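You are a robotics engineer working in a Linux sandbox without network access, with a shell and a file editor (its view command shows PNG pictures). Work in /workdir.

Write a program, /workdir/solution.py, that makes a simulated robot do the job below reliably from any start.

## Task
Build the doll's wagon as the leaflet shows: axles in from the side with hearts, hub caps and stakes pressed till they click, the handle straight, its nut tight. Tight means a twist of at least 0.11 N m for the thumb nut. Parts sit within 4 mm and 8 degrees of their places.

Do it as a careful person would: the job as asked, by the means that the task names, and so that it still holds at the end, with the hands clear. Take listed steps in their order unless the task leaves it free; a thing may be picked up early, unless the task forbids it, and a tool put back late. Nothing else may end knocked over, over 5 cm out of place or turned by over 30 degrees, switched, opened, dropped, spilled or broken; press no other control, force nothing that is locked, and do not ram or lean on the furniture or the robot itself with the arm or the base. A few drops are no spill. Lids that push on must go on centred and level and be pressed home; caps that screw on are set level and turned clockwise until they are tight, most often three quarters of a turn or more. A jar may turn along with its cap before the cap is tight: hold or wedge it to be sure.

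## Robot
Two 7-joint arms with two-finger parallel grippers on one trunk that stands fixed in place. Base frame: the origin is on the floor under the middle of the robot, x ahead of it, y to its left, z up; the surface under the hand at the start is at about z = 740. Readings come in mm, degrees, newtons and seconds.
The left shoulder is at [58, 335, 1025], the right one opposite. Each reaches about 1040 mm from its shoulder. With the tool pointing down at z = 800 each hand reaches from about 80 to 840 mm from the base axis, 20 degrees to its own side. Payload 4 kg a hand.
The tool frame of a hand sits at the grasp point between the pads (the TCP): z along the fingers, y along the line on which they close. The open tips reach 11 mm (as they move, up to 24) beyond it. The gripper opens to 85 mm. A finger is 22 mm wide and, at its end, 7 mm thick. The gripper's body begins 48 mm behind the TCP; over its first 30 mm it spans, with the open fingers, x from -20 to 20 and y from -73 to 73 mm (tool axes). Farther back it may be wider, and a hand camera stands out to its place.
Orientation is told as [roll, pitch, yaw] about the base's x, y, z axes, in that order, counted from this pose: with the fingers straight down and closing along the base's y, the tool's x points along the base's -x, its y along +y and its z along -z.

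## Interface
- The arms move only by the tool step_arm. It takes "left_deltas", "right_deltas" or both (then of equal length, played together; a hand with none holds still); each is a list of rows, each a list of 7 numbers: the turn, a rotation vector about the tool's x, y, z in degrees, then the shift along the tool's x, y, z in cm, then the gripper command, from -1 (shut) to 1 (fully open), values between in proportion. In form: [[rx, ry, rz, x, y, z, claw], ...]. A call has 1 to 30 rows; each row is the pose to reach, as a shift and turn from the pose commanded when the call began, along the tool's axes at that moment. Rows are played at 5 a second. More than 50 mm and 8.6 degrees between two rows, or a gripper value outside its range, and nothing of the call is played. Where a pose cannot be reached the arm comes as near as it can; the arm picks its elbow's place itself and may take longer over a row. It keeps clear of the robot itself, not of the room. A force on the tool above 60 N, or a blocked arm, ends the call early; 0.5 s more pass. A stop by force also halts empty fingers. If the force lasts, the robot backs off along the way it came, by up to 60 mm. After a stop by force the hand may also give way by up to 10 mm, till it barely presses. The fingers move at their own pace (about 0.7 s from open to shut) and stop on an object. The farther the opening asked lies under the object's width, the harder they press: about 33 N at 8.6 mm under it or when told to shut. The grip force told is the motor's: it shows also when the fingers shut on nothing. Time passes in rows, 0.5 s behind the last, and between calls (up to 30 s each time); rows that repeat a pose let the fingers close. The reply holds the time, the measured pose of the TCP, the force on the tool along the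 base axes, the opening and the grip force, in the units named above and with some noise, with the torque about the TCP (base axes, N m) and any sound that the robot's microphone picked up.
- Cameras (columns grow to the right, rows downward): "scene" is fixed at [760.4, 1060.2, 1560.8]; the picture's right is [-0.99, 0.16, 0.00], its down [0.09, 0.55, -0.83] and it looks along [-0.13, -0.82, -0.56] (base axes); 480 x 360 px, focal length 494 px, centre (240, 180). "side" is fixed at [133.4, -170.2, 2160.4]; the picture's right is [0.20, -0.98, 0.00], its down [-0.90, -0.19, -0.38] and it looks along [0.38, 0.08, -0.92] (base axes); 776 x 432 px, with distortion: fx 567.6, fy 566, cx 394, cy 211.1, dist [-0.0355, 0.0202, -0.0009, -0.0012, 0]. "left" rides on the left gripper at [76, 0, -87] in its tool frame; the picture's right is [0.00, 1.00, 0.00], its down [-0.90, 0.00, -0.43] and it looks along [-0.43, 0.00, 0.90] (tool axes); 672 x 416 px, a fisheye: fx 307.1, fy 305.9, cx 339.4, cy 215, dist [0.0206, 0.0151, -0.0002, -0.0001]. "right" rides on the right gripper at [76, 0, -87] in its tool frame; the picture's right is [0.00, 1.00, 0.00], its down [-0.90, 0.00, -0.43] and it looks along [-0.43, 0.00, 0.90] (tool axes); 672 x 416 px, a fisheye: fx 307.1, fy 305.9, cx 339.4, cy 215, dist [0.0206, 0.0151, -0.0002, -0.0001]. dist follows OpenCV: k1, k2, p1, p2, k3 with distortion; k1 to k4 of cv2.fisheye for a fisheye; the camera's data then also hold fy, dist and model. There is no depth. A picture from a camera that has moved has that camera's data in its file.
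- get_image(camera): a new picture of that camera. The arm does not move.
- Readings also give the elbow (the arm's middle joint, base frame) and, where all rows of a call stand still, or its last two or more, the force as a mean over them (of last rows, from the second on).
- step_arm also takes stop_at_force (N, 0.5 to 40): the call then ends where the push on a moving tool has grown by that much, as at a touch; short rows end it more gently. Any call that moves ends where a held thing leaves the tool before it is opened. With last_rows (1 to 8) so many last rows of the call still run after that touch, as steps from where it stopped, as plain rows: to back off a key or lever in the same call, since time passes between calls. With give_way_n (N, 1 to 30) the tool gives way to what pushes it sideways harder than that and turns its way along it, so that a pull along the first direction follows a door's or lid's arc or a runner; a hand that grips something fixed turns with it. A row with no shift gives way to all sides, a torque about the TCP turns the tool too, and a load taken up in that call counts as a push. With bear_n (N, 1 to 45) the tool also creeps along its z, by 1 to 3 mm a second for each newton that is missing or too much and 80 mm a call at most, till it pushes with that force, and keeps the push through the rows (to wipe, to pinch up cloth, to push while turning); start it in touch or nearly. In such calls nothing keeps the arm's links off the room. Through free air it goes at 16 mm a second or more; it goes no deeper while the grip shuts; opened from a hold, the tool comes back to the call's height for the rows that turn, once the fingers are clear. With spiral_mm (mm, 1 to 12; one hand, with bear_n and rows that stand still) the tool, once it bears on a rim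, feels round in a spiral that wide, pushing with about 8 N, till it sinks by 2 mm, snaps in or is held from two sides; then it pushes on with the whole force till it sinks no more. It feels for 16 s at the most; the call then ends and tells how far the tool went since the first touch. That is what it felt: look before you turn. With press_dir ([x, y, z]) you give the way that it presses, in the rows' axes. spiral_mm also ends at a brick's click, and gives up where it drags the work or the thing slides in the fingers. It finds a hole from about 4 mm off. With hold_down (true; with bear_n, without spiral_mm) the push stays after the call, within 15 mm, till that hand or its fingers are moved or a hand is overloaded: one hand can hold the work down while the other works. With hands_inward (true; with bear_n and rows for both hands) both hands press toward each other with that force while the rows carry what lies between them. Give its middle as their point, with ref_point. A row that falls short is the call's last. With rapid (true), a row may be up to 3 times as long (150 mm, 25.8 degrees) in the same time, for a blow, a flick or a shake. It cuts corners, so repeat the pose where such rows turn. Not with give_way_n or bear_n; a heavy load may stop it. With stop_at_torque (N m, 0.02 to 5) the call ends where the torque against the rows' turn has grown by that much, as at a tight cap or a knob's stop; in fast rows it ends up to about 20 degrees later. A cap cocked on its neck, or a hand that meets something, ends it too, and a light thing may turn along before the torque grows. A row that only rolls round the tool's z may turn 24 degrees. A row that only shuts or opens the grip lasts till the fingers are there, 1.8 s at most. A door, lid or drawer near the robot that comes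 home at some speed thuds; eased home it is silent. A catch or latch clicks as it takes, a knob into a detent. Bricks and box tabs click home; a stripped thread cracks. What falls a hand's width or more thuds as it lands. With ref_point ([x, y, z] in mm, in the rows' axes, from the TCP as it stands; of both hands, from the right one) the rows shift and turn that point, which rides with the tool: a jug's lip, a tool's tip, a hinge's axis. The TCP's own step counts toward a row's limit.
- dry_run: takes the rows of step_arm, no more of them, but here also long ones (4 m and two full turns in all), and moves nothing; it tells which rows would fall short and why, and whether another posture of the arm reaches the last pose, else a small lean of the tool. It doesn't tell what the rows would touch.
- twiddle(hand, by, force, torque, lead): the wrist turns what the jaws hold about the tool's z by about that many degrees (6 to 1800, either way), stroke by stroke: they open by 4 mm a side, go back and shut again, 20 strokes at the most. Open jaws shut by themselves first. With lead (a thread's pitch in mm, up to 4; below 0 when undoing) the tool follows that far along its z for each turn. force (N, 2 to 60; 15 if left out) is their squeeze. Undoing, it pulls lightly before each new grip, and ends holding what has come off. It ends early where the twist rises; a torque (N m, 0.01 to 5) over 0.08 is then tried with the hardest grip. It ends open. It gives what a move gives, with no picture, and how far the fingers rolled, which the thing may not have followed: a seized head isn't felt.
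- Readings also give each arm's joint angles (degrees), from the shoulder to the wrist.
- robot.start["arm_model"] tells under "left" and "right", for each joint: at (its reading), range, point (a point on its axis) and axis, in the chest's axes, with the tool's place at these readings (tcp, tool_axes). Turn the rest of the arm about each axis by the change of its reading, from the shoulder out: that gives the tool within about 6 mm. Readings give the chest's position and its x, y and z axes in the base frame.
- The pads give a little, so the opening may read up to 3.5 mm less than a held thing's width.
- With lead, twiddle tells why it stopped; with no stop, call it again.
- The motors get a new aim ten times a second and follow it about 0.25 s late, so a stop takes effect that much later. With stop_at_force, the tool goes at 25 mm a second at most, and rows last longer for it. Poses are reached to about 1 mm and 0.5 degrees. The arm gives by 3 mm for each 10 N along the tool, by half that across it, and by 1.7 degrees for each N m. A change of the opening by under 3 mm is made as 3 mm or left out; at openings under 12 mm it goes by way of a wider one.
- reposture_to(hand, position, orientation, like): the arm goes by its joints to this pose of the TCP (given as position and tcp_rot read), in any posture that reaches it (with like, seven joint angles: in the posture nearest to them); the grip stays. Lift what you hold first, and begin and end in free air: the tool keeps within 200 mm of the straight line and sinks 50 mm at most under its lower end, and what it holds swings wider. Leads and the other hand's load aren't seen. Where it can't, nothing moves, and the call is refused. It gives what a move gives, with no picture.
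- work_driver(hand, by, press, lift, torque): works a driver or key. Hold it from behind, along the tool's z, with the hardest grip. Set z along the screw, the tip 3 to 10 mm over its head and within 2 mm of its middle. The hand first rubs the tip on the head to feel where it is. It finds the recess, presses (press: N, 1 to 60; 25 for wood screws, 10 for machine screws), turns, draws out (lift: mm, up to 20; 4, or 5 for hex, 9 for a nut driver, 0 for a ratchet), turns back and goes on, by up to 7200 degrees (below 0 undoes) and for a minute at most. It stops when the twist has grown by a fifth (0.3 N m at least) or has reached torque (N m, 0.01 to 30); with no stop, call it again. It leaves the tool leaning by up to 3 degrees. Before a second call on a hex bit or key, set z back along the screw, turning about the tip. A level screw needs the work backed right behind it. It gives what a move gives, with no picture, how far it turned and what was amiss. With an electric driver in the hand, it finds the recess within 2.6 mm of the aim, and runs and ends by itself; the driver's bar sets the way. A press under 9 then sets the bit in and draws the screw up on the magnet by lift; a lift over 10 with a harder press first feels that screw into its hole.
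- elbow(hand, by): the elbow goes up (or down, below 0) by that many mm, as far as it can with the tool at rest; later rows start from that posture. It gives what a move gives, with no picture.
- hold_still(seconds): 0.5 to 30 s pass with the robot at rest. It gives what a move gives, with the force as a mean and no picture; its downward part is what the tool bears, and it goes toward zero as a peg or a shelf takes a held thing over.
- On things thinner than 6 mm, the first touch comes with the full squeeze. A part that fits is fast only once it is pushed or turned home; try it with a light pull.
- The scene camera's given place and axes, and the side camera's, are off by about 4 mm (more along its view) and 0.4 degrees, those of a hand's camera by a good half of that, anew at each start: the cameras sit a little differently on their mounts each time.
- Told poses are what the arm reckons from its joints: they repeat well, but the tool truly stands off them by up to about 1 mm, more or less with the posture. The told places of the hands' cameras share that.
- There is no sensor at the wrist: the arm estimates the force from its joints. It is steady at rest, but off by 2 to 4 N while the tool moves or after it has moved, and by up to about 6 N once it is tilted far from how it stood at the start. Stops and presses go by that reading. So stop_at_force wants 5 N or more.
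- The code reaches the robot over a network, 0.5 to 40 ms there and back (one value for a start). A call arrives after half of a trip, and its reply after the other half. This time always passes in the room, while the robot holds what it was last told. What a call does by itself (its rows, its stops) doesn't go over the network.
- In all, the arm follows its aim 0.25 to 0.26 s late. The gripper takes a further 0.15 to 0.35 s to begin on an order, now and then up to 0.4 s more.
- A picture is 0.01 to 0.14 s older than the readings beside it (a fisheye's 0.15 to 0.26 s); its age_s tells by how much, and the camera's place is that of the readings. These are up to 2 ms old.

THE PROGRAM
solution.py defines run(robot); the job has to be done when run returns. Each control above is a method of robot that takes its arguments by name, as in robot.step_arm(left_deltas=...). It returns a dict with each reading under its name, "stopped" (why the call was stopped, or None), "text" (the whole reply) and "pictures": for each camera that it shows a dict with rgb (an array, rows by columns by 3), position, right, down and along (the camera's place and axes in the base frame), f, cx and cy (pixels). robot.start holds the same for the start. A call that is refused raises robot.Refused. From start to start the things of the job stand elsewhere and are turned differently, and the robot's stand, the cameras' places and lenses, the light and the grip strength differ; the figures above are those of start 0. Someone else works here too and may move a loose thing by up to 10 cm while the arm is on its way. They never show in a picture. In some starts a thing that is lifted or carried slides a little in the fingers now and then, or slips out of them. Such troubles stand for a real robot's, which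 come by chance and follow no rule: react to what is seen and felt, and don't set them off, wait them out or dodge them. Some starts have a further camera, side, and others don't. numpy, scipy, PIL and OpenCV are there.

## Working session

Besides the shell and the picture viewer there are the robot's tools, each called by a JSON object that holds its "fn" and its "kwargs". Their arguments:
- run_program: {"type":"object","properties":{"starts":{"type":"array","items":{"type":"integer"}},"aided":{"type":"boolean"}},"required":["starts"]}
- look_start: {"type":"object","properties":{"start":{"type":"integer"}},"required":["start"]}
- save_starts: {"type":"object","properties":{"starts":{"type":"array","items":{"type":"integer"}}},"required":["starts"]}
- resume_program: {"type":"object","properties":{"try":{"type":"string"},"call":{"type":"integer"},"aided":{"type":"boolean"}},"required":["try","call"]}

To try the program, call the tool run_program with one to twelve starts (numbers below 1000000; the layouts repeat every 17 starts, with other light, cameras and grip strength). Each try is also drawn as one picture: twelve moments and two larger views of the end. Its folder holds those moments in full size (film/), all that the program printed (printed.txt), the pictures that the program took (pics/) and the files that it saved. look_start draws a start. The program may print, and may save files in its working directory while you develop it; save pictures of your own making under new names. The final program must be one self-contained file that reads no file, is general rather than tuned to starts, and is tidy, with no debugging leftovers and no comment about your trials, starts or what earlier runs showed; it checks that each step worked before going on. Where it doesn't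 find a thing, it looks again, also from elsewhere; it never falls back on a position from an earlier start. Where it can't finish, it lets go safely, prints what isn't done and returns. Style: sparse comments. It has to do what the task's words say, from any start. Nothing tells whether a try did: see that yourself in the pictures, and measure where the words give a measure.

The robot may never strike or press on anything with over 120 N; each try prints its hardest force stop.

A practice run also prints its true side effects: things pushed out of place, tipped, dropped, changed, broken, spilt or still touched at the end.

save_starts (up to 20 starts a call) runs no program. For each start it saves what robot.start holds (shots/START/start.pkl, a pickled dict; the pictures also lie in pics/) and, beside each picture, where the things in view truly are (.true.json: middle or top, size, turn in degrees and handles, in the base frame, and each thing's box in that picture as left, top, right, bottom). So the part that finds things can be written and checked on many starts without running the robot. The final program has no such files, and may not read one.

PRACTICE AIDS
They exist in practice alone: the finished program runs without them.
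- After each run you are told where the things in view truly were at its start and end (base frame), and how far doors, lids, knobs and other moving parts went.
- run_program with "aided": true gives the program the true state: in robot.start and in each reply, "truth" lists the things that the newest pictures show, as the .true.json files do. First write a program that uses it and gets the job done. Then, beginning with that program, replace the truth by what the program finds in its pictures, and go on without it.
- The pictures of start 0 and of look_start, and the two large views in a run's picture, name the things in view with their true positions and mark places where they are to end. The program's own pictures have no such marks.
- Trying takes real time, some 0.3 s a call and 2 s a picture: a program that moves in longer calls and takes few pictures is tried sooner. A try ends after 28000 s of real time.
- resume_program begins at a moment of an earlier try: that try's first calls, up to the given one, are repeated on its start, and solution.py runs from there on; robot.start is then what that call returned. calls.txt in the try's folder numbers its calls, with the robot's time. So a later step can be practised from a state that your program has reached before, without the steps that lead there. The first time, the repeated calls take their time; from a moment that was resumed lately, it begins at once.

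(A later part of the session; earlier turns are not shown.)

```bash
cd /workdir && cat src/b_vision.py
```

```text
class Thing:
    """A part or fixture. Its pose T counts from what it is on: the room, a hand or another thing."""

    def __init__(self, kind, T, on=None, solids=None):
        self.kind, self.T, self.on = kind, T, on
        self.solids = solids or SHAPES[kind]
        corners = np.vstack([s.corners for s in self.solids])
        self.centre = (corners.min(0) + corners.max(0)) / 2
        self.lost = self.propped = False

    def base(self, view=None):
        return np.eye(4) if self.on is None else self.on.pose(view)

    def pose(self, view=None):
        return self.base(view) @ self.T

    def middle(self):
        return put(self.pose(), self.centre)

    def move_to(self, on):
        T = self.pose()
        self.on = on
        self.T = inv(self.base()) @ T

    def rides(self, other):
        return self is other or self.on is other or isinstance(self.on, Thing) and self.on.rides(other)

    def pieces(self, view=None):
        T = self.pose(view)
        return [(s, T) for s in self.solids]


def first_hit(origin, rays, pieces):
    """For each ray the index of the nearest piece it meets (-1 for none) and the distance."""
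    who, depth = np.full(len(rays), -1), np.full(len(rays), np.inf)
    for i, (solid, T) in enumerate(pieces):
        start = (origin - T[:3, 3]) @ T[:3, :3]
        local = rays @ T[:3, :3]
        to = solid.centre - start
        near = np.flatnonzero(to @ to - (local @ to) ** 2 < solid.radius ** 2)
        if len(near):
            slope = local[near] @ solid.planes[:, :3].T + 1e-12
            t = -(solid.planes[:, :3] @ start + solid.planes[:, 3]) / slope
            enter, leave = np.where(slope < 0, t, -np.inf).max(1), np.where(slope > 0, t, np.inf).min(1)
            hit = (enter < leave) & (enter > 0) & (enter < depth[near])
            who[near[hit]], depth[near[hit]] = i, enter[hit]
    return who, depth


def separation(pieces, others, enough=40.0):
    """The smallest gap between two sets of pieces, up to `enough`; negative where they overlap."""
    pieces, others = ([p for p in group if not p[0].paint] for group in (pieces, others))
    if not pieces or not others:
        return enough
    centres = np.array([put(T, s.centre) for s, T in pieces])
    radii = np.array([s.radius for s, _ in pieces])
    for b, B in others:
        back = inv(B)
        bound = b.distance(put(back, centres)) - radii
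        for i in np.argsort(bound):
            if bound[i] >= enough:
                break
            a, A = pieces[i]
            enough = min(enough, b.distance(put(back @ A, a.skin)).min())
            if b.radius < 200:
                enough = min(enough, a.distance(put(inv(A) @ B, b.skin)).min())
    return enough


# ---------------------------------------------------------------- seeing

def ramp(x, low, high):
    return np.clip((x - low) / (high - low), 0, 1)


def sample(image, uv):
    uv = uv.astype(np.float32)
    return cv2.remap(image, uv[..., 0], uv[..., 1], cv2.INTER_LINEAR, borderMode=cv2.BORDER_REPLICATE)


class View:
    """A hand camera's picture, balanced so that the table is a neutral 1."""

    def __init__(self, hand, picture, hands):
        self.hand = hand
        self.tools = {h: h.T for h in hands}
        self.arms = [piece for h in hands for piece in h.pieces()]
        self.focal = np.array([picture["f"], picture["fy"]])
        self.centre = np.array([picture["cx"], picture["cy"]])
        self.bend = np.r_[np.asarray(picture["dist"])[3::-1], 1]
        rgb = np.asarray(picture["rgb"], np.float32)
        self.size = np.array(rgb.shape[1::-1])
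        few = cv2.blur(rgb, (5, 5))[::4, ::4].reshape(-1, 3) + 1
        few = few[few.sum(1) > np.percentile(few.sum(1), 50)]
        tint = few / few.mean(1, keepdims=True)
        if hand.tint is None:
            hand.tint = np.median(tint, 0)
        plain = norm(tint - hand.tint, axis=1) < 0.1
        white = np.median(few[plain], 0) if plain.sum() > 300 else hand.tint * np.median(few.mean(1))
        self.rgb = (rgb / white).astype(np.float32)
        self.maps, self.wobble = {}, np.eye(4)

    def pose(self):
        return self.tools[self.hand] @ self.hand.mount @ self.wobble

    def lens(self, points):
        r = norm(points[..., :2], axis=-1, keepdims=True) + 1e-9
        t = np.arctan2(r, points[..., 2:])
        return points[..., :2] / r * t * np.polyval(self.bend, np.minimum(t * t, 2)) * self.focal + self.centre

    def project(self, points):
        return self.lens(put(inv(self.pose()), points))

    def rays(self, uv):
        xy = (uv - self.centre) / self.focal
        t = r = norm(xy, axis=-1, keepdims=True) + 1e-9
        for _ in range(6):
            t = r / np.polyval(self.bend, t * t)
        return np.concatenate([xy / r * np.sin(t), np.cos(t)], -1) @ self.pose()[:3, :3].T

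    def holds(self, uv, margin=4):
        inside = ((uv > margin) & (uv < self.size - 1 - margin)).all(-1)
        return inside & (norm(uv - self.centre, axis=-1) < 0.48 * self.size[0])

    def likeness(self, colour):
        if colour not in self.maps:
            soft = cv2.GaussianBlur(self.rgb, (0, 0), 0.7) + 0.04
            r, g, b = np.log(soft).transpose(2, 0, 1)
            value = soft.max(2)
            red = ramp(r - g - 0.5 * (g - b), 0.45, 0.95)
            warm = (g - b - 0.3 * np.maximum(r - g, 0)) * (1 - red)
            if colour == "hole":
                image = -np.log(value) / 0.7
            elif colour in ("light", "ivory"):
                image = b / (0.5 if colour == "light" else 0.25)
            elif colour == "dot":
                image = ramp(value / cv2.morphologyEx(value, cv2.MORPH_CLOSE, np.ones((25, 25))), 0.8, 0.35)
            elif colour == "white":
                around = cv2.medianBlur(np.clip(value * 150, 0, 255).astype(np.uint8), 81) / np.float32(150)
                image = ramp(soft.min(2) / (around + 0.01), 0.85, 1.12)
            else:
                image = {"red": red, "blue": ramp(b - r, 0.25, 0.8), "wood": ramp(warm, 0.08, 0.28),
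                         "pale": ramp(warm, 0.05, 0.2) * ramp(warm, 0.55, 0.35) * ramp(value, 0.4, 0.8),
                         "brown": ramp(warm, 0.25, 0.45) * ramp(r - g, 0.12, 0.25),
                         "brass": ramp(warm, 0.35, 0.75), "yellow": ramp(2 * g - b - r, 0.35, 0.8),
                         "black": ramp(value, 0.55, 0.3) * ramp(warm, 0.35, 0.15) * (1 - red),
                         }.get(colour, 0 * red)
            self.maps[colour] = image.astype(np.float32)
        return self.maps[colour]

    def covered(self, pieces):
        """The mask of the pixels that these pieces fill."""
        mask = np.zeros(self.size[::-1], np.uint8)
        for solid, T in (p for p in pieces if p[0].colour):
            points = put(inv(self.pose()) @ T, solid.skin)
            uv = self.lens(points[unit(points)[:, 2] > 0.2])
            if len(uv) > 2:
                cv2.fillConvexPoly(mask, cv2.convexHull(uv.astype(np.int32)), 1)
        return cv2.dilate(mask, np.ones((7, 7)))

    def outline(self, solid, T):
        """Points round the solid's silhouette, their pixels and the outward normals."""
        seen = inv(self.pose()) @ T
        corners = put(seen, solid.corners)
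        flat = corners @ frame((0, 0, 0), put(seen, solid.centre), X + 0.01 * Y)[:3, :3]
        flat = flat[:, :2] / np.maximum(flat[:, 2:], 1)
        ring = cv2.convexHull(flat.astype(np.float32) * 1000, returnPoints=False)[:, 0]
        ring = np.r_[ring, ring[0]]
        run = np.r_[0, np.cumsum(norm(np.diff(unit(corners[ring]), axis=0), axis=1))] * self.focal[0]
        count = int(np.clip(run[-1] / 3, 12, 160))
        at = (np.arange(count) + 0.5) * run[-1] / count
        points, ahead = (np.stack([np.interp(at + d, run, c) for c in solid.corners[ring].T], 1) for d in (0, 0.2))
        uv = self.lens(put(seen, points))
        along = unit(self.lens(put(seen, ahead)) - uv)
        return put(T, points), uv, np.stack([along[:, 1], -along[:, 0]], 1)

    def edges(self, thing, others, reach):
        """Where the picture has the outline of a thing, with the stakes and rails on it: points (its own frame),
        normals, matched offsets, found flags and weights."""
        origin = self.pose()[:3, 3]
        group = [thing] + [t for t in others if t.on is thing and t.kind in ("stake", "long rail", "short rail")]
        own = [p for t in group for p in t.pieces(self)]
        pieces = own + [p for p in sum((t.pieces(self) for t in others if t not in group), self.arms) if p[0].colour]
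        rings = [self.outline(*p) for p in own]
        index = np.concatenate([np.full(len(r[0]), i) for i, r in enumerate(rings)])
        points, uv, out = (np.vstack(part) for part in zip(*rings))
        probes = self.rays(np.vstack([uv - 0.8 * out, uv + 2.5 * out]))
        who, depth = (a.reshape(2, -1) for a in first_hit(origin, probes, pieces))
        colours = np.array([s.colour for s, _ in pieces] + ["table"])
        inner, outer = colours[index], colours[who[1]]
        paint, bold = np.array([s.paint for s, _ in own])[index], np.isin(outer, ("red", "blue", "yellow", "black"))
        keep = (who[0] == index) & (depth[1] > norm(points - origin, axis=1) - 3) & self.holds(uv)
        keep &= (inner != outer) & (inner != "steel") & ((inner != "white") | bold)
        keep &= ((inner != "black") | (outer != "finger")) & (~paint | (who[1] >= 0) & (who[1] < len(own)))
        points, uv, out, paint, bold, inner, outer = (a[keep] for a in (points, uv, out, paint, bold, inner, outer))
        points = put(inv(thing.pose(self)), points)
        if not len(points):
            return points, out, np.zeros(0), paint, np.zeros(0)

        t = np.arange(-reach - 1.5, reach + 1.6, 0.5)
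        line = uv[:, None] + t[:, None] * out[:, None]
        profile = np.zeros(line.shape[:2])
        inner = np.where(np.isin(inner, ("pale", "wood")) & (outer == "brown"), "light", inner)
        for colour in set(inner) - {"white"}:
            profile[inner == colour] = sample(self.likeness(colour), line[inner == colour])
        for colour in set(outer[bold]):
            some = (outer == colour) & (inner != "hole") & (inner != "ivory")
            if some.any():
                profile[some] = (profile[some] - sample(self.likeness(colour), line[some])) * 0.6
        step = profile[:, :-6] - profile[:, 6:]
        step = np.minimum(np.where((inner == "ivory")[:, None], abs(step), step), 1.5)
        best = (step * (1 - 0.4 * (t[3:-3] / reach) ** 2)).argmax(1)
        offset = t[3:-3][best]
        found = step[np.arange(len(best)), best] > 0.3
        for _ in range(2):
            rgb = sample(self.rgb, uv[:, None] + (offset[:, None] + np.linspace(-2, 2, 9))[..., None] * out[:, None])
            span = rgb[:, :1] - rgb[:, -1:]
            share = np.clip(((rgb - rgb[:, -1:]) * span).sum(2) / ((span * span).sum(2) + 1e-6), 0, 1)
            offset = offset + np.clip((share.sum(1) - 4.5) * 0.5, -0.8, 0.8)
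        return points, out, (uv * out).sum(1) + offset, found, 1.0 + 2 * paint


# How far a fit may move something along and about its x, y and z.
FLAT, STILL = (15, 15, 0, 0, 0, 10), (0.7, 0.7, 0, 0, 0, 0.4)
FREE = (10, 10, 10, 15, 15, 15)
SNUG, SLID = (0.8, 0.5, 0.8, 0.6, 0.8, 0.6), (6, 0.5, 6, 0.6, 10, 0.6)
WOBBLE, MOUNTING = (0.5, 0.5, 0.7, 0.12, 0.12, 0.12), (3, 3, 4, 0.5, 0.5, 0.5)


def fit(gives, views, others, reach=8, tune=False):
    """Moves things, each as far as its give allows, till their outlines match the views. Each picture may be a
    little off and each outline a little fat or thin; with `tune` the camera's mount moves too.
    Returns for each thing the outline points that matched and those in view."""
    things, pairs = list(gives), list(itertools.product(range(len(gives)), range(len(views))))
    sigma = np.r_[np.ravel([*gives.values(), *[WOBBLE] * len(views), np.multiply(MOUNTING, tune)]), [0.4] * len(pairs)]
    stiffness, total, fat = (sigma + 1e-6) ** -2, np.zeros(len(sigma)), len(sigma) - len(pairs)
    for width in (reach, max(reach / 2, 3), 3, 2):
        marks = [views[j].edges(things[i], others, width) for i, j in pairs]
        for tolerance in (0.7 * width, 0.45 * width, 0.3 * width):
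            H, g, tally = np.diag(stiffness), -total * stiffness, np.zeros((len(things), 2))
            for k, ((i, j), (points, out, target, found, sharp)) in enumerate(zip(pairs, marks)):
                thing, view = things[i], views[j]
                to_camera = inv(view.pose()) @ thing.base(view)
                placed = put(thing.T, points)
                seen = put(to_camera, placed)
                now = (view.lens(seen) * out).sum(1)
                slope = np.stack([(view.lens(seen + 0.1 * e) * out).sum(1) - now for e in np.eye(3)], 1) / 0.1
                pull = slope @ to_camera[:3, :3]
                camera = np.hstack([-slope, -np.radians(np.cross(seen, slope))])
                J = np.column_stack([pull, np.radians(np.cross(placed - put(thing.T, thing.centre), pull)),
                                     camera, camera, np.ones(len(now))])
                error = target - now - total[fat + k]
                weight = found * sharp / (1 + (error / tolerance) ** 2) ** 2 / 2
                slots = np.r_[6 * i + np.arange(6), 6 * (len(things) + j) + np.arange(6), fat - 6:fat, fat + k]
                H[np.ix_(slots, slots)] += J.T @ (J * weight[:, None])
                g[slots] += J.T @ (weight * error)
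                tally[i] += sharp @ (found & (abs(error) < 1.3)), sharp.sum()
            step = np.linalg.solve(H, g)
            total += step
            *moves, mount = step[:fat].reshape(-1, 6)
            for thing, d in zip(things, moves):
                thing.T = shift(*d[:3]) @ about(put(thing.T, thing.centre), turn(d[3:])) @ thing.T
            for view, d in zip(views, moves[len(things):]):
                view.wobble = view.wobble @ shift(*d[:3]) @ turn(d[3:])
            if tune:
                views[0].hand.mount = views[0].hand.mount @ shift(*mount[:3]) @ turn(mount[3:])
    for view in views:
        view.wobble = np.eye(4)
    return tally


STANDING, OVER = turn(Y * 90), turn(X * 180)
WHEEL_SLOTS = [shift(x, y, 34) @ STANDING for x in (-28, 28) for y in (-40, 40)]
AXLE_SLOTS = [shift(86.5, y, 21) @ STANDING for y in (-22, 22)]
DECK = 69.7

# The ways each kind lies: its pose over a spot of the table, its colours with their heights, the turns to try.
LIES = {
    "body": [(OVER, {"red": 10, "wood": 50}, range(0, 360, 4)),
             (shift(0, 0, DECK), {"red": DECK, "wood": 40}, range(0, 360, 4))],
    "rack": [(shift(), {"brown": 16, "black": 52}, range(0, 180, 4))],
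    "cradle": [(shift(), {"brown": 12, "pale": 23}, range(0, 360, 3))],
    "block": [(shift(), {"brown": 18, "dot": 20}, range(0, 180, 3))],
    "long rail": [(shift(), {"white": 10, "dot": 10}, np.arange(0, 180, 1.5))],
    "short rail": [(shift(), {"blue": 7}, range(0, 180, 4))],
    "handle": [(shift(-45), {"red": 6}, range(0, 360, 5))],
    "nut": [(shift(), {"brass": 9}, [0]), (shift(-7, 0, 12) @ STANDING, {"brass": 16}, range(0, 180, 20))],
    "cap": [(OVER, {"blue": 8}, [0]), (shift(6.5, 0, 8.8) @ STANDING, {"blue": 11}, range(0, 360, 30)),
            (shift(0, 0, 13), {"blue": 8}, [0])],
    "stake": [(shift(23.8, 0, 10.8) @ turn(Y * 82), {"wood": 9}, range(0, 360, 12))],
    "wheel": [(shift(0, 0, 7), {"yellow": 14, "black": 12}, [0])]
             + [(shift(0, 0, z) @ STANDING, {"black": z + 18}, range(0, 180, 10)) for z in (34, 28)],
    "axle": [(shift(81.5, 0, z) @ turn(Y * slope), {"pale": height}, range(0, 360, 2))
             for z, slope, height in ((2.9, 92.3, 8), (44, 77, 28), (21, 90, 23))],
}
CONTENTS = {"rack": [("wheel", T) for T in WHEEL_SLOTS], "cradle": [("axle", T) for T in AXLE_SLOTS]}
CELL = 2.0


def from_above(views, colour, height, corner, shape, blockers):
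    """A map of the colour's likeness at that height over the table, merged from the views."""
    grid = np.dstack([*(np.indices(shape) * CELL + np.reshape(corner, (2, 1, 1))), np.full(shape, TABLE + height)])
    total, weights = np.zeros(shape), np.full(shape, 1e-4)
    for view in views:
        uv = view.project(grid)
        away = view.pose()[:3, 3] - grid
        far = norm(away, axis=2)
        hidden = view.covered(view.arms + [(s, T) for t in blockers for s, T in t.pieces(view)
                                           if put(T, s.corners)[:, 2].max() > TABLE + height + 3])
        weight = view.holds(uv) * (sample(hidden, uv) == 0) * (away[..., 2] / far) ** 3 * (300 / far) ** 2
        total += weight * sample(view.likeness(colour), uv)
        weights += weight
    return (total / weights).astype(np.float32)


def stencil(pieces, colour, yaw):
    """Positive where the pieces show the colour from above, negative round that."""
    half = int(max(norm(put(T, s.corners)[:, :2], axis=1).max() for s, T in pieces) / CELL) + 7
    mask = np.zeros((2 * half + 1,) * 2, np.uint8)
    for solid, T in sorted(pieces, key=lambda p: put(p[1], p[0].corners)[:, 2].max()):
        xy = put(turn(Z * yaw) @ T, solid.corners)[:, 1::-1] / CELL + half
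        shows = solid.colour == {"dot": "hole"}.get(colour, colour)
        cv2.fillConvexPoly(mask, cv2.convexHull((xy * 16).astype(np.int32)), int(shows), shift=4)
    inner = cv2.erode(mask, np.ones((3, 3))) + 0.3 * mask
    ring = cv2.dilate(mask, cv2.getStructuringElement(cv2.MORPH_ELLIPSE, (9, 9))) - mask
    return (inner / inner.sum() - ring / ring.sum()).astype(np.float32)


def search(pieces, colours, yaws, views, low, high, blockers, floor):
    """The best matches of pieces that lie on a floor between two corners, as (score, level pose)."""
    pad = len(stencil(pieces, next(iter(colours)), 0)) // 2
    corner = np.asarray(low, float) - pad * CELL
    shape = tuple((np.subtract(high, low) / CELL).astype(int) + 2 * pad + 1)
    maps = {c: from_above(views, c, floor + h, corner, shape, blockers) for c, h in colours.items()}
    best, best_yaw = np.zeros(np.subtract(shape, 2 * pad)), np.zeros(np.subtract(shape, 2 * pad))
    for yaw in yaws:
        parts = [np.maximum(cv2.matchTemplate(maps[c], stencil(pieces, c, yaw), cv2.TM_CCORR), 0) for c in colours]
        score = np.prod(parts, 0) ** (1 / len(parts))
        best_yaw[score > best] = yaw
        best = np.maximum(best, score)
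    for _ in range(25):
        i, j = np.unravel_index(best.argmax(), best.shape)
        yield best[i, j], level(low[0] + i * CELL, low[1] + j * CELL, best_yaw[i, j], TABLE + floor)
        cv2.circle(best, (int(j), int(i)), 9, 0, -1)
```

```bash
cd /workdir && cat src/a_geom.py src/c_arm.py
```

```text
"""Builds the doll's wagon with two arms and their hand cameras. Lengths in mm, angles in degrees."""
import contextlib
import itertools

import cv2
import numpy as np
from scipy.spatial import ConvexHull
from scipy.spatial.transform import Rotation

TABLE = 740.0
X, Y, Z = np.eye(3)
inv, norm = np.linalg.inv, np.linalg.norm


class Trouble(Exception):
    """A step did not work."""


class NoWay(Trouble):
    """No path was found, and nothing has moved."""


# ---------------------------------------------------------------- poses

def shift(x=0.0, y=0.0, z=0.0):
    T = np.eye(4)
    T[:3, 3] = x, y, z
    return T


def turn(vector):
    T = np.eye(4)
    T[:3, :3] = cv2.Rodrigues(np.radians(np.asarray(vector, float)))[0]
    return T


def turn_of(T):
    return Rotation.from_matrix(T[:3, :3]).as_rotvec(degrees=True)


def unit(v):
    return v / (norm(v, axis=-1, keepdims=True) + 1e-12)


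def frame(origin, z, x):
    """The pose with this z axis and with its x axis as near to x as can be."""
    T = shift(*origin)
    T[:3, 2] = unit(np.asarray(z, float))
    T[:3, 1] = unit(np.cross(T[:3, 2], x))
    T[:3, 0] = np.cross(T[:3, 1], T[:3, 2])
    return T


def put(T, points):
    return np.asarray(points, float) @ T[:3, :3].T + T[:3, 3]


def about(point, T):
    return shift(*point) @ T @ shift(*-np.asarray(point, float))


def level(x, y, yaw, z=TABLE):
    return shift(x, y, z) @ turn(Z * yaw)


def heading(v):
    return np.degrees(np.arctan2(v[1], v[0]))


def angle(a, b):
    return np.degrees(np.arccos(np.clip(unit(a) @ unit(b), -1, 1)))


def wrap(degrees):
    return (degrees + 180) % 360 - 180


def between(A, B, s):
    D = inv(A) @ B
    return A @ shift(*D[:3, 3] * s) @ turn(turn_of(D) * s)


# ---------------------------------------------------------------- shapes

class Solid:
    """A convex piece. Paint (a hole, a disc) is only seen, never touched."""

    def __init__(self, points, colour=None, paint=False):
        points = np.asarray(points, float)
        hull = ConvexHull(points)
        self.colour, self.paint = colour, paint
        self.corners = points[hull.vertices]
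        self.planes = hull.equations[np.unique(hull.equations.round(3), axis=0, return_index=True)[1]]
        self.centre = (points.min(0) + points.max(0)) / 2
        self.radius = norm(points - self.centre, axis=1).max()
        step = max(5.0, self.radius / 9)
        edges = {tuple(sorted(e)) for t in hull.simplices for e in itertools.combinations(t, 2)}
        skin = np.vstack([np.linspace(points[i], points[j], int(norm(points[i] - points[j]) / step) + 2)
                          for i, j in sorted(edges)])
        skin = skin[np.argsort(-norm(skin - self.centre, axis=1), kind="stable")]
        self.skin = skin[np.unique(np.round((skin - self.centre) / step), axis=0, return_index=True)[1]]

    def distance(self, points):
        return (points @ self.planes[:, :3].T + self.planes[:, 3]).max(-1)


def box(xs, ys, zs, colour=None, bevel=0.0):
    corners = np.array(list(itertools.product(xs, ys, zs)), float)
    inward = np.sign(corners.mean(0) - corners) * bevel
    return Solid(np.vstack([corners + inward * (1 - e) for e in np.eye(3)]), colour)


def lathe(profile, colour=None, at=np.eye(4), sides=24, **more):
    """A solid round the z axis of `at`, from (z, radius) pairs."""
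    a = np.arange(sides) * 2 * np.pi / sides
    return Solid(put(at, [(r * c, r * s, z) for z, r in profile for c, s in zip(np.cos(a), np.sin(a))]),
                 colour, **more)


def spot(point, normal, radius, colour="hole", proud=0.2):
    at = frame(point, normal, np.roll(normal, 1))
    return lathe([(proud - 0.05, radius), (proud, radius)], colour, at, paint=True)


def rail(length, colour):
    return [box((-length / 2, length / 2), (-11, 11), (0, 10), colour, 0.8)] + [
        spot((s * (length / 2 - 13), 0, z), n, 5.5) for s in (-1, 1) for z, n in ((10, Z), (0, -Z))]


AXLES = (62, -62)                       # the body's frame: deck top, x to the tongue, z up when on its wheels
AXLE_DEPTH, HALF_WIDTH, STUD = -44, 55, (142, 0, -30)
CORNERS = [(-87, 42), (-87, -42), (87, 42), (87, -42)]
SHAFT = 151

# Axles, caps and stakes have their origin at the leading end and go in along their z.
SHAPES = {
    "body": [box((-100, 100), (-55, 55), (-10, 0), "red", 0.8), box((73, 172), (-12, 12), (-40, -30), "wood", 0.6),
             lathe([(0, 4), (23, 4)], "steel", shift(*STUD), 12)]
            + [box((x - 11, x + 11), (-55, 55), (-56, -10), "wood", 0.6) for x in AXLES]
            + [spot((x, s * 55, AXLE_DEPTH), s * Y, 3.5) for x in AXLES for s in (-1, 1)]
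            + [spot((x, y, 0), Z, 3.7) for x, y in CORNERS],
    "wheel": [lathe([(-7, 26.5), (-5.5, 28), (5.5, 28), (7, 26.5)], "black", sides=32)]
             + [spot(s * 7 * Z, s * Z, 19.6, "yellow") for s in (-1, 1)]
             + [spot(s * 7 * Z, s * Z, 5, proud=0.4) for s in (-1, 1)],
    "axle": [lathe([(-SHAFT, 3), (-3, 3)], "pale", sides=16), lathe([(-3, 3), (-2, 3), (0, 1.5)], "pale", sides=16),
             lathe([(-SHAFT - 12, 8), (-SHAFT - 11, 9), (-SHAFT, 9)], "ivory")],
    "cap": [lathe([(-13, 7.3), (-11, 8.8), (0, 8.8)], "blue"), spot((0, 0, 0), Z, 3.7)],
    "stake": [lathe([(-9, 3.5), (-2, 3.5), (0, 1.8)], "wood", sides=16), lathe([(-21, 8.5), (-9, 8.5)], "wood"),
              lathe([(-48, 3), (-46, 4.9), (-21, 4.9)], "wood", sides=16)],
    "long rail": rail(200, "white"),
    "short rail": rail(110, "blue"),
    "handle": [box((-11, 90), (-11, 11), (0, 9), "red", 0.8), box((87, 101), (-24, 24), (0, 9), "red", 1.2),
               spot((0, 0, 9), Z, 4.4), spot((0, 0, 0), -Z, 4.4)],
    "nut": [lathe([(0, 10.7), (1.5, 12.1), (12.5, 12.1), (14, 10.7)], "brass"), spot((0, 0, 14), Z, 4.6)],
    "rack": [box((-49, 49), (-74, 74), (0, 16), "brown")],
    "cradle": [box((-60, 60), (-40, 40), (0, 6), "brown")]
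              + [box((x - 4.5, x + 4.5), (-40, 40), (6, 23), "brown") for x in (-45, 45)],
    "block": [box((-20, 20), (-80, 80), (0, 20), "brown")] + [spot((0, y, 20), Z, 3.7) for y in (-60, -20, 20, 60)],
}


# ---------------------------------------------------------------- arms

MOUNT = frame((76, 0, -87), (-0.4298, 0, 0.9029), Y)
PALM = [box((-20, 20), (-38, 38), (-80, -62), "finger"), box((-60, -30), (-18, 18), (-126, -78), "finger"),
        lathe([(-142, 42), (-85, 44), (-72, 30)], "finger", sides=12),
        lathe([(-340, 48), (-142, 46)], "arm", sides=12),
        Solid([(x, y, z) for x, z in ((56, -88), (94, -70), (110, -104), (95, -190), (40, -205), (40, -130))
               for y in (-32, 32)])]
FINGERS = {}


def tip_of(width):
    """How far the finger tips reach beyond the TCP at an opening."""
    return np.sqrt(57.5 ** 2 - (width / 2 - 5.5) ** 2) - 33


def gripper(width):
    width = int(round(np.clip(width, 0, 85)))
    if width not in FINGERS:
        w, t = width / 2, tip_of(width)
        outlines = [(11, [(w, t), (w + 7.5, t), (w + 9, t - 37), (w, t - 37)]),
                    (13.5, [(w + 8, t - 25), (w + 31, t - 47), (w + 31, t - 57), (w + 1, t - 48)]),
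                    (19.5, [(w + 2, t - 41), (w + 13, t - 41), (20, -80), (7, -80)]),
                    (9, [(w + 31, t - 49), (w + 20, t - 54), (30, -88), (62 + width / 12, -64 - width / 3.5)])]
        FINGERS[width] = [Solid([(x, s * y, z) for y, z in yz for x in (-half, half)], "finger")
                          for half, yz in outlines for s in (-1, 1)]
    return FINGERS[width] + PALM


def spin(axis, degrees):
    return turn(axis * degrees)[:3, :3]


class Hand:
    def __init__(self, start, name):
        self.name = name
        self.side = 1 if name == "left" else -1
        self.mount, self.tint = MOUNT, None
        self.claw, self.opening, self.held, self.busy = 1.0, 85.0, None, False
        model = start["arm_model"][name]
        chest = frame(start["chest position"], start["chest axes"][2], start["chest axes"][0])
        self.rest, self.limits = np.array(model["at"]), np.array(model["range"])
        self.points, self.axes = put(chest, model["point"]), unit(np.array(model["axis"]) @ chest[:3, :3].T)
        self.tool = chest @ frame(model["tcp"], model["tool_axes"][2], model["tool_axes"][0])
        straight, (self.shoulder, elbow, wrist) = self.forward(np.zeros(7))
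        self.straight, self.stem = straight[:3, :3], norm(straight[:3, 3] - wrist)
        self.signs = np.sign([turn_of(self.forward(e)[0] @ inv(straight)).sum() for e in np.eye(7)])
        self.bones = elbow[2] - self.shoulder[2], wrist[2] - elbow[2]
        self.links = [lathe([(-30, r), (b + 30, r)], "arm", sides=10) for b, r in zip(self.bones, (85, 50))]
        self.read(start)
        self.aim = self.free = self.T
        self.berth = shift(*((330, 500, 1000) if name == "left" else (370, -360, 1000)))
        T = self.berth @ turn(Y * 180)
        self.parked = self.pieces(T, 85, self.joints(T)) + [(lathe([(-210, 125), (20, 125)], "arm", sides=8), T)]

    def read(self, reply):
        get = lambda key: np.array(reply[f"{self.name}_{key}"], float)
        self.T = shift(*get("position"))
        self.T[:3, :3] = Rotation.from_euler("xyz", get("tcp_rot"), degrees=True).as_matrix() * [-1, 1, -1]
        self.q, self.width, self.force = get("joint angles"), float(get("grip_width")), get("ft_force")

    def pose(self, view=None):
        return view.tools[self] if view else self.T

    def span(self):
        return max(self.width, 42.5 * (self.claw + 1))

    def forward(self, q):
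        """The tool's pose and the places of shoulder, elbow and wrist at these joint angles."""
        T, joints = np.eye(4), []
        for point, axis, by in zip(self.points, self.axes, q - self.rest):
            joints.append(put(T, point))
            T = T @ about(point, turn(axis * by))
        return T @ self.tool, joints[1::2]

    def joints(self, T, swivel=0.0, passes=2):
        """Joint angles for a pose with the elbow up (swivelled inward by that much); None if out of reach."""
        wrist = aim = T[:3, 3] - self.stem * T[:3, 2]
        a, b = self.bones
        q = None
        for _ in range(passes):
            aim = aim if q is None else aim + wrist - self.forward(q)[1][2]
            line = aim - self.shoulder
            d = norm(line)
            if not 200 < d < a + b - 1:
                return None
            up = spin(line / d, self.side * swivel) @ unit(Z - line * line[2] / d ** 2)
            hinge = np.cross(up, line / d)
            upper = spin(hinge, -np.degrees(np.arccos((a * a + d * d - b * b) / (2 * a * d)))) @ line / d
            A = np.column_stack([np.cross(hinge, upper), hinge, upper])
            bend = angle(upper, line - a * upper)
            first, second = (Rotation.from_matrix(M).as_euler("ZYZ", degrees=True)
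                             for M in (A, (A @ spin(Y, bend)).T @ T[:3, :3] @ self.straight.T))
            if abs(first[2]) > 100:
                first = wrap(first * [1, -1, 1] + [180, 0, 180])
            q = np.r_[first, bend, second] * self.signs
        return q

    def strain(self, q):
        """How awkward a posture is: 0 is easy, 1 and more is not to be used."""
        if q is None:
            return 9.0
        room = np.minimum(q - self.limits[:, 0], self.limits[:, 1] - q)
        return max(*(1 - (room - 4) / 20), (45 - q[5]) / 27, (38 - q[3]) / 20, 0)

    def posture(self, T, passes=2):
        """The easiest of a few postures for a pose, and its strain."""
        best = None, 9.0
        for swivel in (0, -20, 15):
            q = self.joints(T, swivel, passes)
            cost = self.strain(q) + abs(swivel) / 60
            if cost < best[1]:
                best = q, cost
            if q is None or best[1] < 0.3:
                break
        return best

    def pieces(self, T=None, width=None, q=None):
        """The gripper and, where the joint angles are known, the arm."""
        if T is None:
            T, q = self.T, self.q
        pieces = [(s, T) for s in gripper(self.width if width is None else width)]
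        if q is not None:
            joints = self.forward(q)[1]
            pieces += [(s, frame(a, b - a, X + 0.1 * Y)) for s, a, b in zip(self.links, joints, joints[1:])]
        return pieces
```

```bash
cd /workdir && cat src/d_rig.py
```

```text
def pointing(yaw, tilt=0.0):
    """The tool pointing down, turned by yaw and tilted with its camera side up."""
    return turn(Z * yaw) @ turn(Y * (180 + tilt))


def eased(count):
    """Shares of a way for its rows: evenly spaced but for a gentle start and end."""
    pace = np.minimum(np.minimum(np.arange(count + 3) + 1, np.arange(count + 3)[::-1] + 1) / 2.5, 1)
    return np.cumsum(pace) / pace.sum()


def rows_for(A, B, step=38.0):
    return int(max(norm(B[:3, 3] - A[:3, 3]) / step, norm(turn_of(inv(A) @ B)) / min(7.0, step / 2))) + 1


TOP = Thing("table", shift(), solids=[box((180, 1100), (-1000, 1500), (TABLE - 40, TABLE))])
TRUNK = Thing("trunk", shift(), solids=[box((-200, 150), (-480, 480), (0, 830)), box((-200, 90), (-90, 90), (0, 1700))])


def furniture(block):
    """The walls, the leaflets and the chair kit, which stand round the four-hole block."""
    leaflets = [Solid([(x, y, z) for x, z in ((42, 0), (183, 265), (245, 0)) for y in ys], "paper")
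                for ys in ((-180, 252), (588, 1020))]
    return Thing("room", shift(*block.T[:3, 3]), solids=leaflets + [
        box((-900, 400), (-900, -535), (-700, 1500)), box((250, 600), (-900, 1500), (-700, 1500)),
        box((-220, -120), (476, 666), (0, 160), "rods"), box((-230, 42), (600, 1100), (0, 30))])


class Rig:
    """The two arms in the room: moving without touching, and looking."""

    def __init__(self, robot):
        self.robot = robot
        self.hands = self.left, self.right = [Hand(robot.start, name) for name in ("left", "right")]
        self.things, self.fixed, self.clicks = [], [TRUNK], 0

    def call(self, control, **arguments):
        try:
            reply = getattr(self.robot, control)(**arguments)
        except self.robot.Refused as refusal:
            raise Trouble(f"a move was refused: {refusal}") from None
        if control != "get_image":
            for hand in self.hands:
                hand.read(reply)
            self.clicks += str(reply.get("heard")).count("snap")
        return reply

    def other(self, hand):
        return self.right if hand is self.left else self.left

    def idle(self):
        return [hand for hand in self.hands if not hand.busy]

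    def load(self, hand):
        return [t for t in self.things if t.rides(hand)]

    def scene(self):
        return [t for t in self.things if not t.lost] + self.fixed[1:]

    def lose(self, hand):
        for thing in self.load(hand):
            if thing.on is hand or thing.on.kind == "axle":
                thing.move_to(None)
                thing.lost = True

    def clutter(self, *skip):
        return [p for t in self.scene() + [TRUNK] if not any(t.rides(s) for s in skip) for p in t.pieces()]

    def obstacles(self, hand, skip=()):
        """What the hand has to miss; an idle other hand counts as parked."""
        other = self.other(hand)
        return self.clutter(hand, *skip) + (other.pieces() if other.busy else other.parked)

    def cost(self, hand, T, width, obstacles):
        """How bad it is for the hand to be at T; infinite if it cannot be."""
        q, strain = hand.posture(T, 1)
        if strain >= 1:
            return np.inf
        pieces = hand.pieces(T, width, q)
        gap = separation(pieces, obstacles, 10)
        return np.inf if gap < 1 or separation(pieces, TOP.pieces(), 1) < 0.5 else strain + 3 / gap - 0.3

    def play(self, paths, **options):
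        """Moves each hand through its poses; returns why they stopped short, if they did."""
        for first in range(0, len(next(iter(paths.values()))), 28):
            parts = {hand: [hand.aim] + poses[first:first + 28] for hand, poses in paths.items()}
            rows = {f"{hand.name}_deltas": [[*map(float, turn_of(D)), *map(float, D[:3, 3] / 10), hand.claw]
                                            for D in inv(hand.aim) @ part[1:]] for hand, part in parts.items()}
            reply = self.call("step_arm", **rows, **options)
            touched = "force on the tool changed" in (reply["stopped"] or "")
            for hand, part in parts.items():
                if touched:
                    fine = [between(A, B, s) for A, B in zip(part, part[1:]) for s in np.linspace(0, 1, 12)]
                    hand.aim = min(fine, key=lambda T: norm(T[:3, 3] - hand.T[:3, 3]))
                elif reply["stopped"] or f"{hand.name} hand out of reach" in reply["text"]:
                    hand.aim = hand.T
                else:
                    hand.aim = part[-1]
            for hand in self.hands:
                gone = f"({hand.name} hand): the held thing left" in (reply["stopped"] or "")
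                if self.load(hand) and hand.claw == -1 and (gone or hand.width < 1.5):
                    self.lose(hand)
                    raise Trouble(f"something slipped from the {hand.name} hand")
            if reply["stopped"]:
                return reply["stopped"]
        return None

    def lines(self, goals, step, **options):
        shares = eased(max(rows_for(hand.aim, T, step) for hand, T in goals.items()))
        return self.play({hand: [between(hand.aim, T, s) for s in shares] for hand, T in goals.items()}, **options)

    def line(self, hand, T, step=25.0, **options):
        return self.lines({hand: T}, step, **options)

    def settle(self, hand, T):
        if self.line(hand, T, 20):
            raise Trouble("the arm was stopped")

    def grip(self, hand, width):
        hand.claw = float(np.clip(width / 42.5 - 1, -1, 1))
        self.play({hand: [hand.aim] * 3})

    def leg(self, hand, A, qa, B, qb, steady):
        """Poses and postures from A to B: by the joints, or `steady`, turning only about the vertical."""
        if steady:
            rough = (qb - qa) @ (hand.signs * [1, 0, 0, 0, 0, 0, -1])
            yaw = rough + wrap(heading(B[:3, 1]) - heading(A[:3, 1]) - rough)
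            unturned = about(B[:3, 3], turn(-Z * yaw)) @ B
            count = rows_for(A, unturned, 30) + int(abs(yaw) / 6.5)
            poses = [between(A, unturned, s) for s in eased(count)]
            poses = [about(T[:3, 3], turn(Z * yaw * s)) @ T for T, s in zip(poses, eased(count))]
            postures = [hand.joints(T) for T in poses]
            if any(hand.strain(q) > 1.1 for q in postures) or abs(np.diff([qa, *postures], axis=0))[:, 6].max() > 90:
                return None
            return poses, postures
        rough = [hand.forward(qa + (qb - qa) * s)[0] for s in np.linspace(0, 1, 9)]
        count = int(max(rows_for(a, b, 38 / 10) for a, b in zip(rough, rough[1:])) * 0.8) + 1
        count = max(count, int(max(norm(turn_of(inv(a) @ b)) for a, b in zip(rough, rough[1:])) * 8 / 7) + 1)
        postures = [qa + (qb - qa) * s for s in eased(count)]
        return [hand.forward(q)[0] for q in postures[:-1]] + [B], postures

    def raised(self, hand, T, height):
        """A pose over T, drawn in toward the shoulder as far as need be, and its posture."""
        inward = unit((hand.shoulder - T[:3, 3]) * [1, 1, 0])
        for pull in (0, 50, 100, 160, -60):
            above = shift(*inward * pull + Z * height) @ T
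            q, strain = hand.posture(above)
            if strain < 1:
                return above, q
        return None

    def way(self, hand, T, steady, obstacles):
        """The legs of the first clear way to T, or None."""
        start, goal = (hand.T, hand.q), (T, hand.posture(T)[0])
        load = [(s, inv(hand.T) @ P) for t in self.load(hand) for s, P in t.pieces()]

        def gap(P, q):
            return separation(hand.pieces(P, hand.span(), q) + [(s, P @ G) for s, G in load], obstacles, 20)

        ends = [(gap(P, q) - 1.5, P[:3, 3]) for P, q in (start, goal)]
        if ends[1][0] < -3:
            return None
        turned = shift(*-T[:3, 3]) @ T if steady else pointing(hand.side * np.clip(160 - goal[1][6], 20, 300))
        routes = [[]] + [[self.raised(hand, P, h) for P, h in ((hand.T, a), (T, b)) if h]
                         for a, b in ((60, 0), (0, 60), (60, 60), (130, 0), (0, 130), (130, 130), (220, 220))]
        routes += [route[:1] + [self.raised(hand, shift(x, y * hand.side, 1010) @ turned, 0)] + route[1:]
                   for x, y in ((470, 140), (470, 400)) for route in ([], routes[3], routes[6])]
        out = [self.raised(hand, shift(x, 130 * hand.side) @ P, 50) for P in (hand.T, T) for x in (0, -90, 90)]
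        routes += [[stop] for stop in out] + [[a, b] for a in out[:3] for b in routes[2] + out[3:4]]
        for care, route in itertools.product((1.0, 0.4), routes):
            if any(stop is None for stop in route):
                continue
            stops = [start, *route, goal]
            legs = [self.leg(hand, *a, *b, steady) for a, b in zip(stops, stops[1:])]
            if all(legs) and all(gap(P, q) >= min(18 * care, *(min(g, g * care) + care * norm(P[:3, 3] - p) / 5 for g, p in ends))
                                 for leg in legs for P, q in zip(*leg)):
                return legs
        return None

    def travel(self, hand, T, steady=False):
        other = self.other(hand)
        q = hand.posture(T)[0]
        if q is None:
            raise Trouble("a place is out of reach")
        obstacles = self.clutter(hand) + TOP.pieces()
        near = not other.busy and separation(hand.pieces(T, 85, q), other.pieces(), 130) < 130
        legs = None if near else self.way(hand, T, steady, obstacles + other.pieces())
        if legs is None and not other.busy:
            self.park(other)
            legs = self.way(hand, T, steady, obstacles + other.pieces())
        if legs is None:
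            raise NoWay("no clear way")
        for poses, postures in legs:
            # The arm picks its elbow's place itself, so near a wall the elbow is checked more often.
            room = [p for t in self.fixed[1:] for p in t.pieces()]
            gap = min(separation(hand.pieces(P, 0, q)[-2:-1], room, 310) for P, q in zip(poses, postures))
            rows, drift = max(int(gap / 14), 3), np.clip(gap / 4, 20, 60)
            for part in np.array_split(np.arange(len(poses)), (len(poses) + rows - 1) // rows):
                stopped = self.play({hand: [poses[i] for i in part]})
                if stopped:
                    raise Trouble(f"stopped on the way: {stopped}")
                if norm(hand.forward(hand.q)[1][1] - hand.forward(postures[part[-1]])[1][1]) > drift:
                    self.reposture(hand, poses[part[-1]], postures[part[-1]])
                hand.aim = between(hand.aim, hand.T, 1 if norm(hand.aim[:3, 3] - hand.T[:3, 3]) > 1.3 else 0.3)
                hand.free = hand.aim

    def reposture(self, hand, T, q):
        angles = Rotation.from_matrix(T[:3, :3] * [-1, 1, -1]).as_euler("xyz", degrees=True)
        with contextlib.suppress(Trouble):
            self.call("reposture_to", hand=hand.name, position=T[:3, 3].tolist(), orientation=angles.tolist(),
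                      like=q.tolist())
            hand.aim = T

    def park(self, hand):
        if norm(hand.T[:3, 3] - hand.berth[:3, 3]) > 20:
            yaw = np.clip(180 - hand.q[6], 40, 320)
            other = self.other(hand)
            busy, other.busy = other.busy, True
            try:
                self.travel(hand, hand.berth @ pointing(hand.side * yaw))
            finally:
                other.busy = busy

    def make_way(self, hand):
        """Parks the other hand if it stands idle near this one."""
        other = self.other(hand)
        if not other.busy and separation(hand.pieces(), other.pieces(), 110) < 110:
            self.park(other)

    def look(self, hand):
        self.call("hold_still", seconds=0.5)
        return View(hand, self.call("get_image", camera=hand.name)["pictures"][hand.name], self.hands)

    def look_at(self, hand, point, distance, stances, aside=0.05):
        """Looks at a point, which is to lie `aside` from the picture's middle away from the fingers, from the first
        of the (yaw, tilt) stances that the arm can take with ease; from farther off if need be."""
        obstacles, barred = self.obstacles(hand) + TOP.pieces(), []
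        for far in np.multiply(distance, (1, 1.25, 1.55)):
            options = []
            for rank, (yaw, tilt) in enumerate(stances):
                T = pointing(yaw, tilt)
                T = shift(*point - put(T @ MOUNT, far * unit(Z - aside * Y))) @ T
                q, strain = hand.posture(T)
                options += [(strain + rank / len(stances) / 2, T, q)] * int(strain < 1)
            for _, T, q in sorted(options, key=lambda option: option[0]):
                if all(norm(T[:3, 3] - p) > 70 for p in barred):
                    if separation(hand.pieces(T, hand.span(), q), obstacles, 25) >= 25:
                        with contextlib.suppress(NoWay):
                            self.travel(hand, T)
                            return self.look(hand)
                        barred.append(T[:3, 3])
        return None
```

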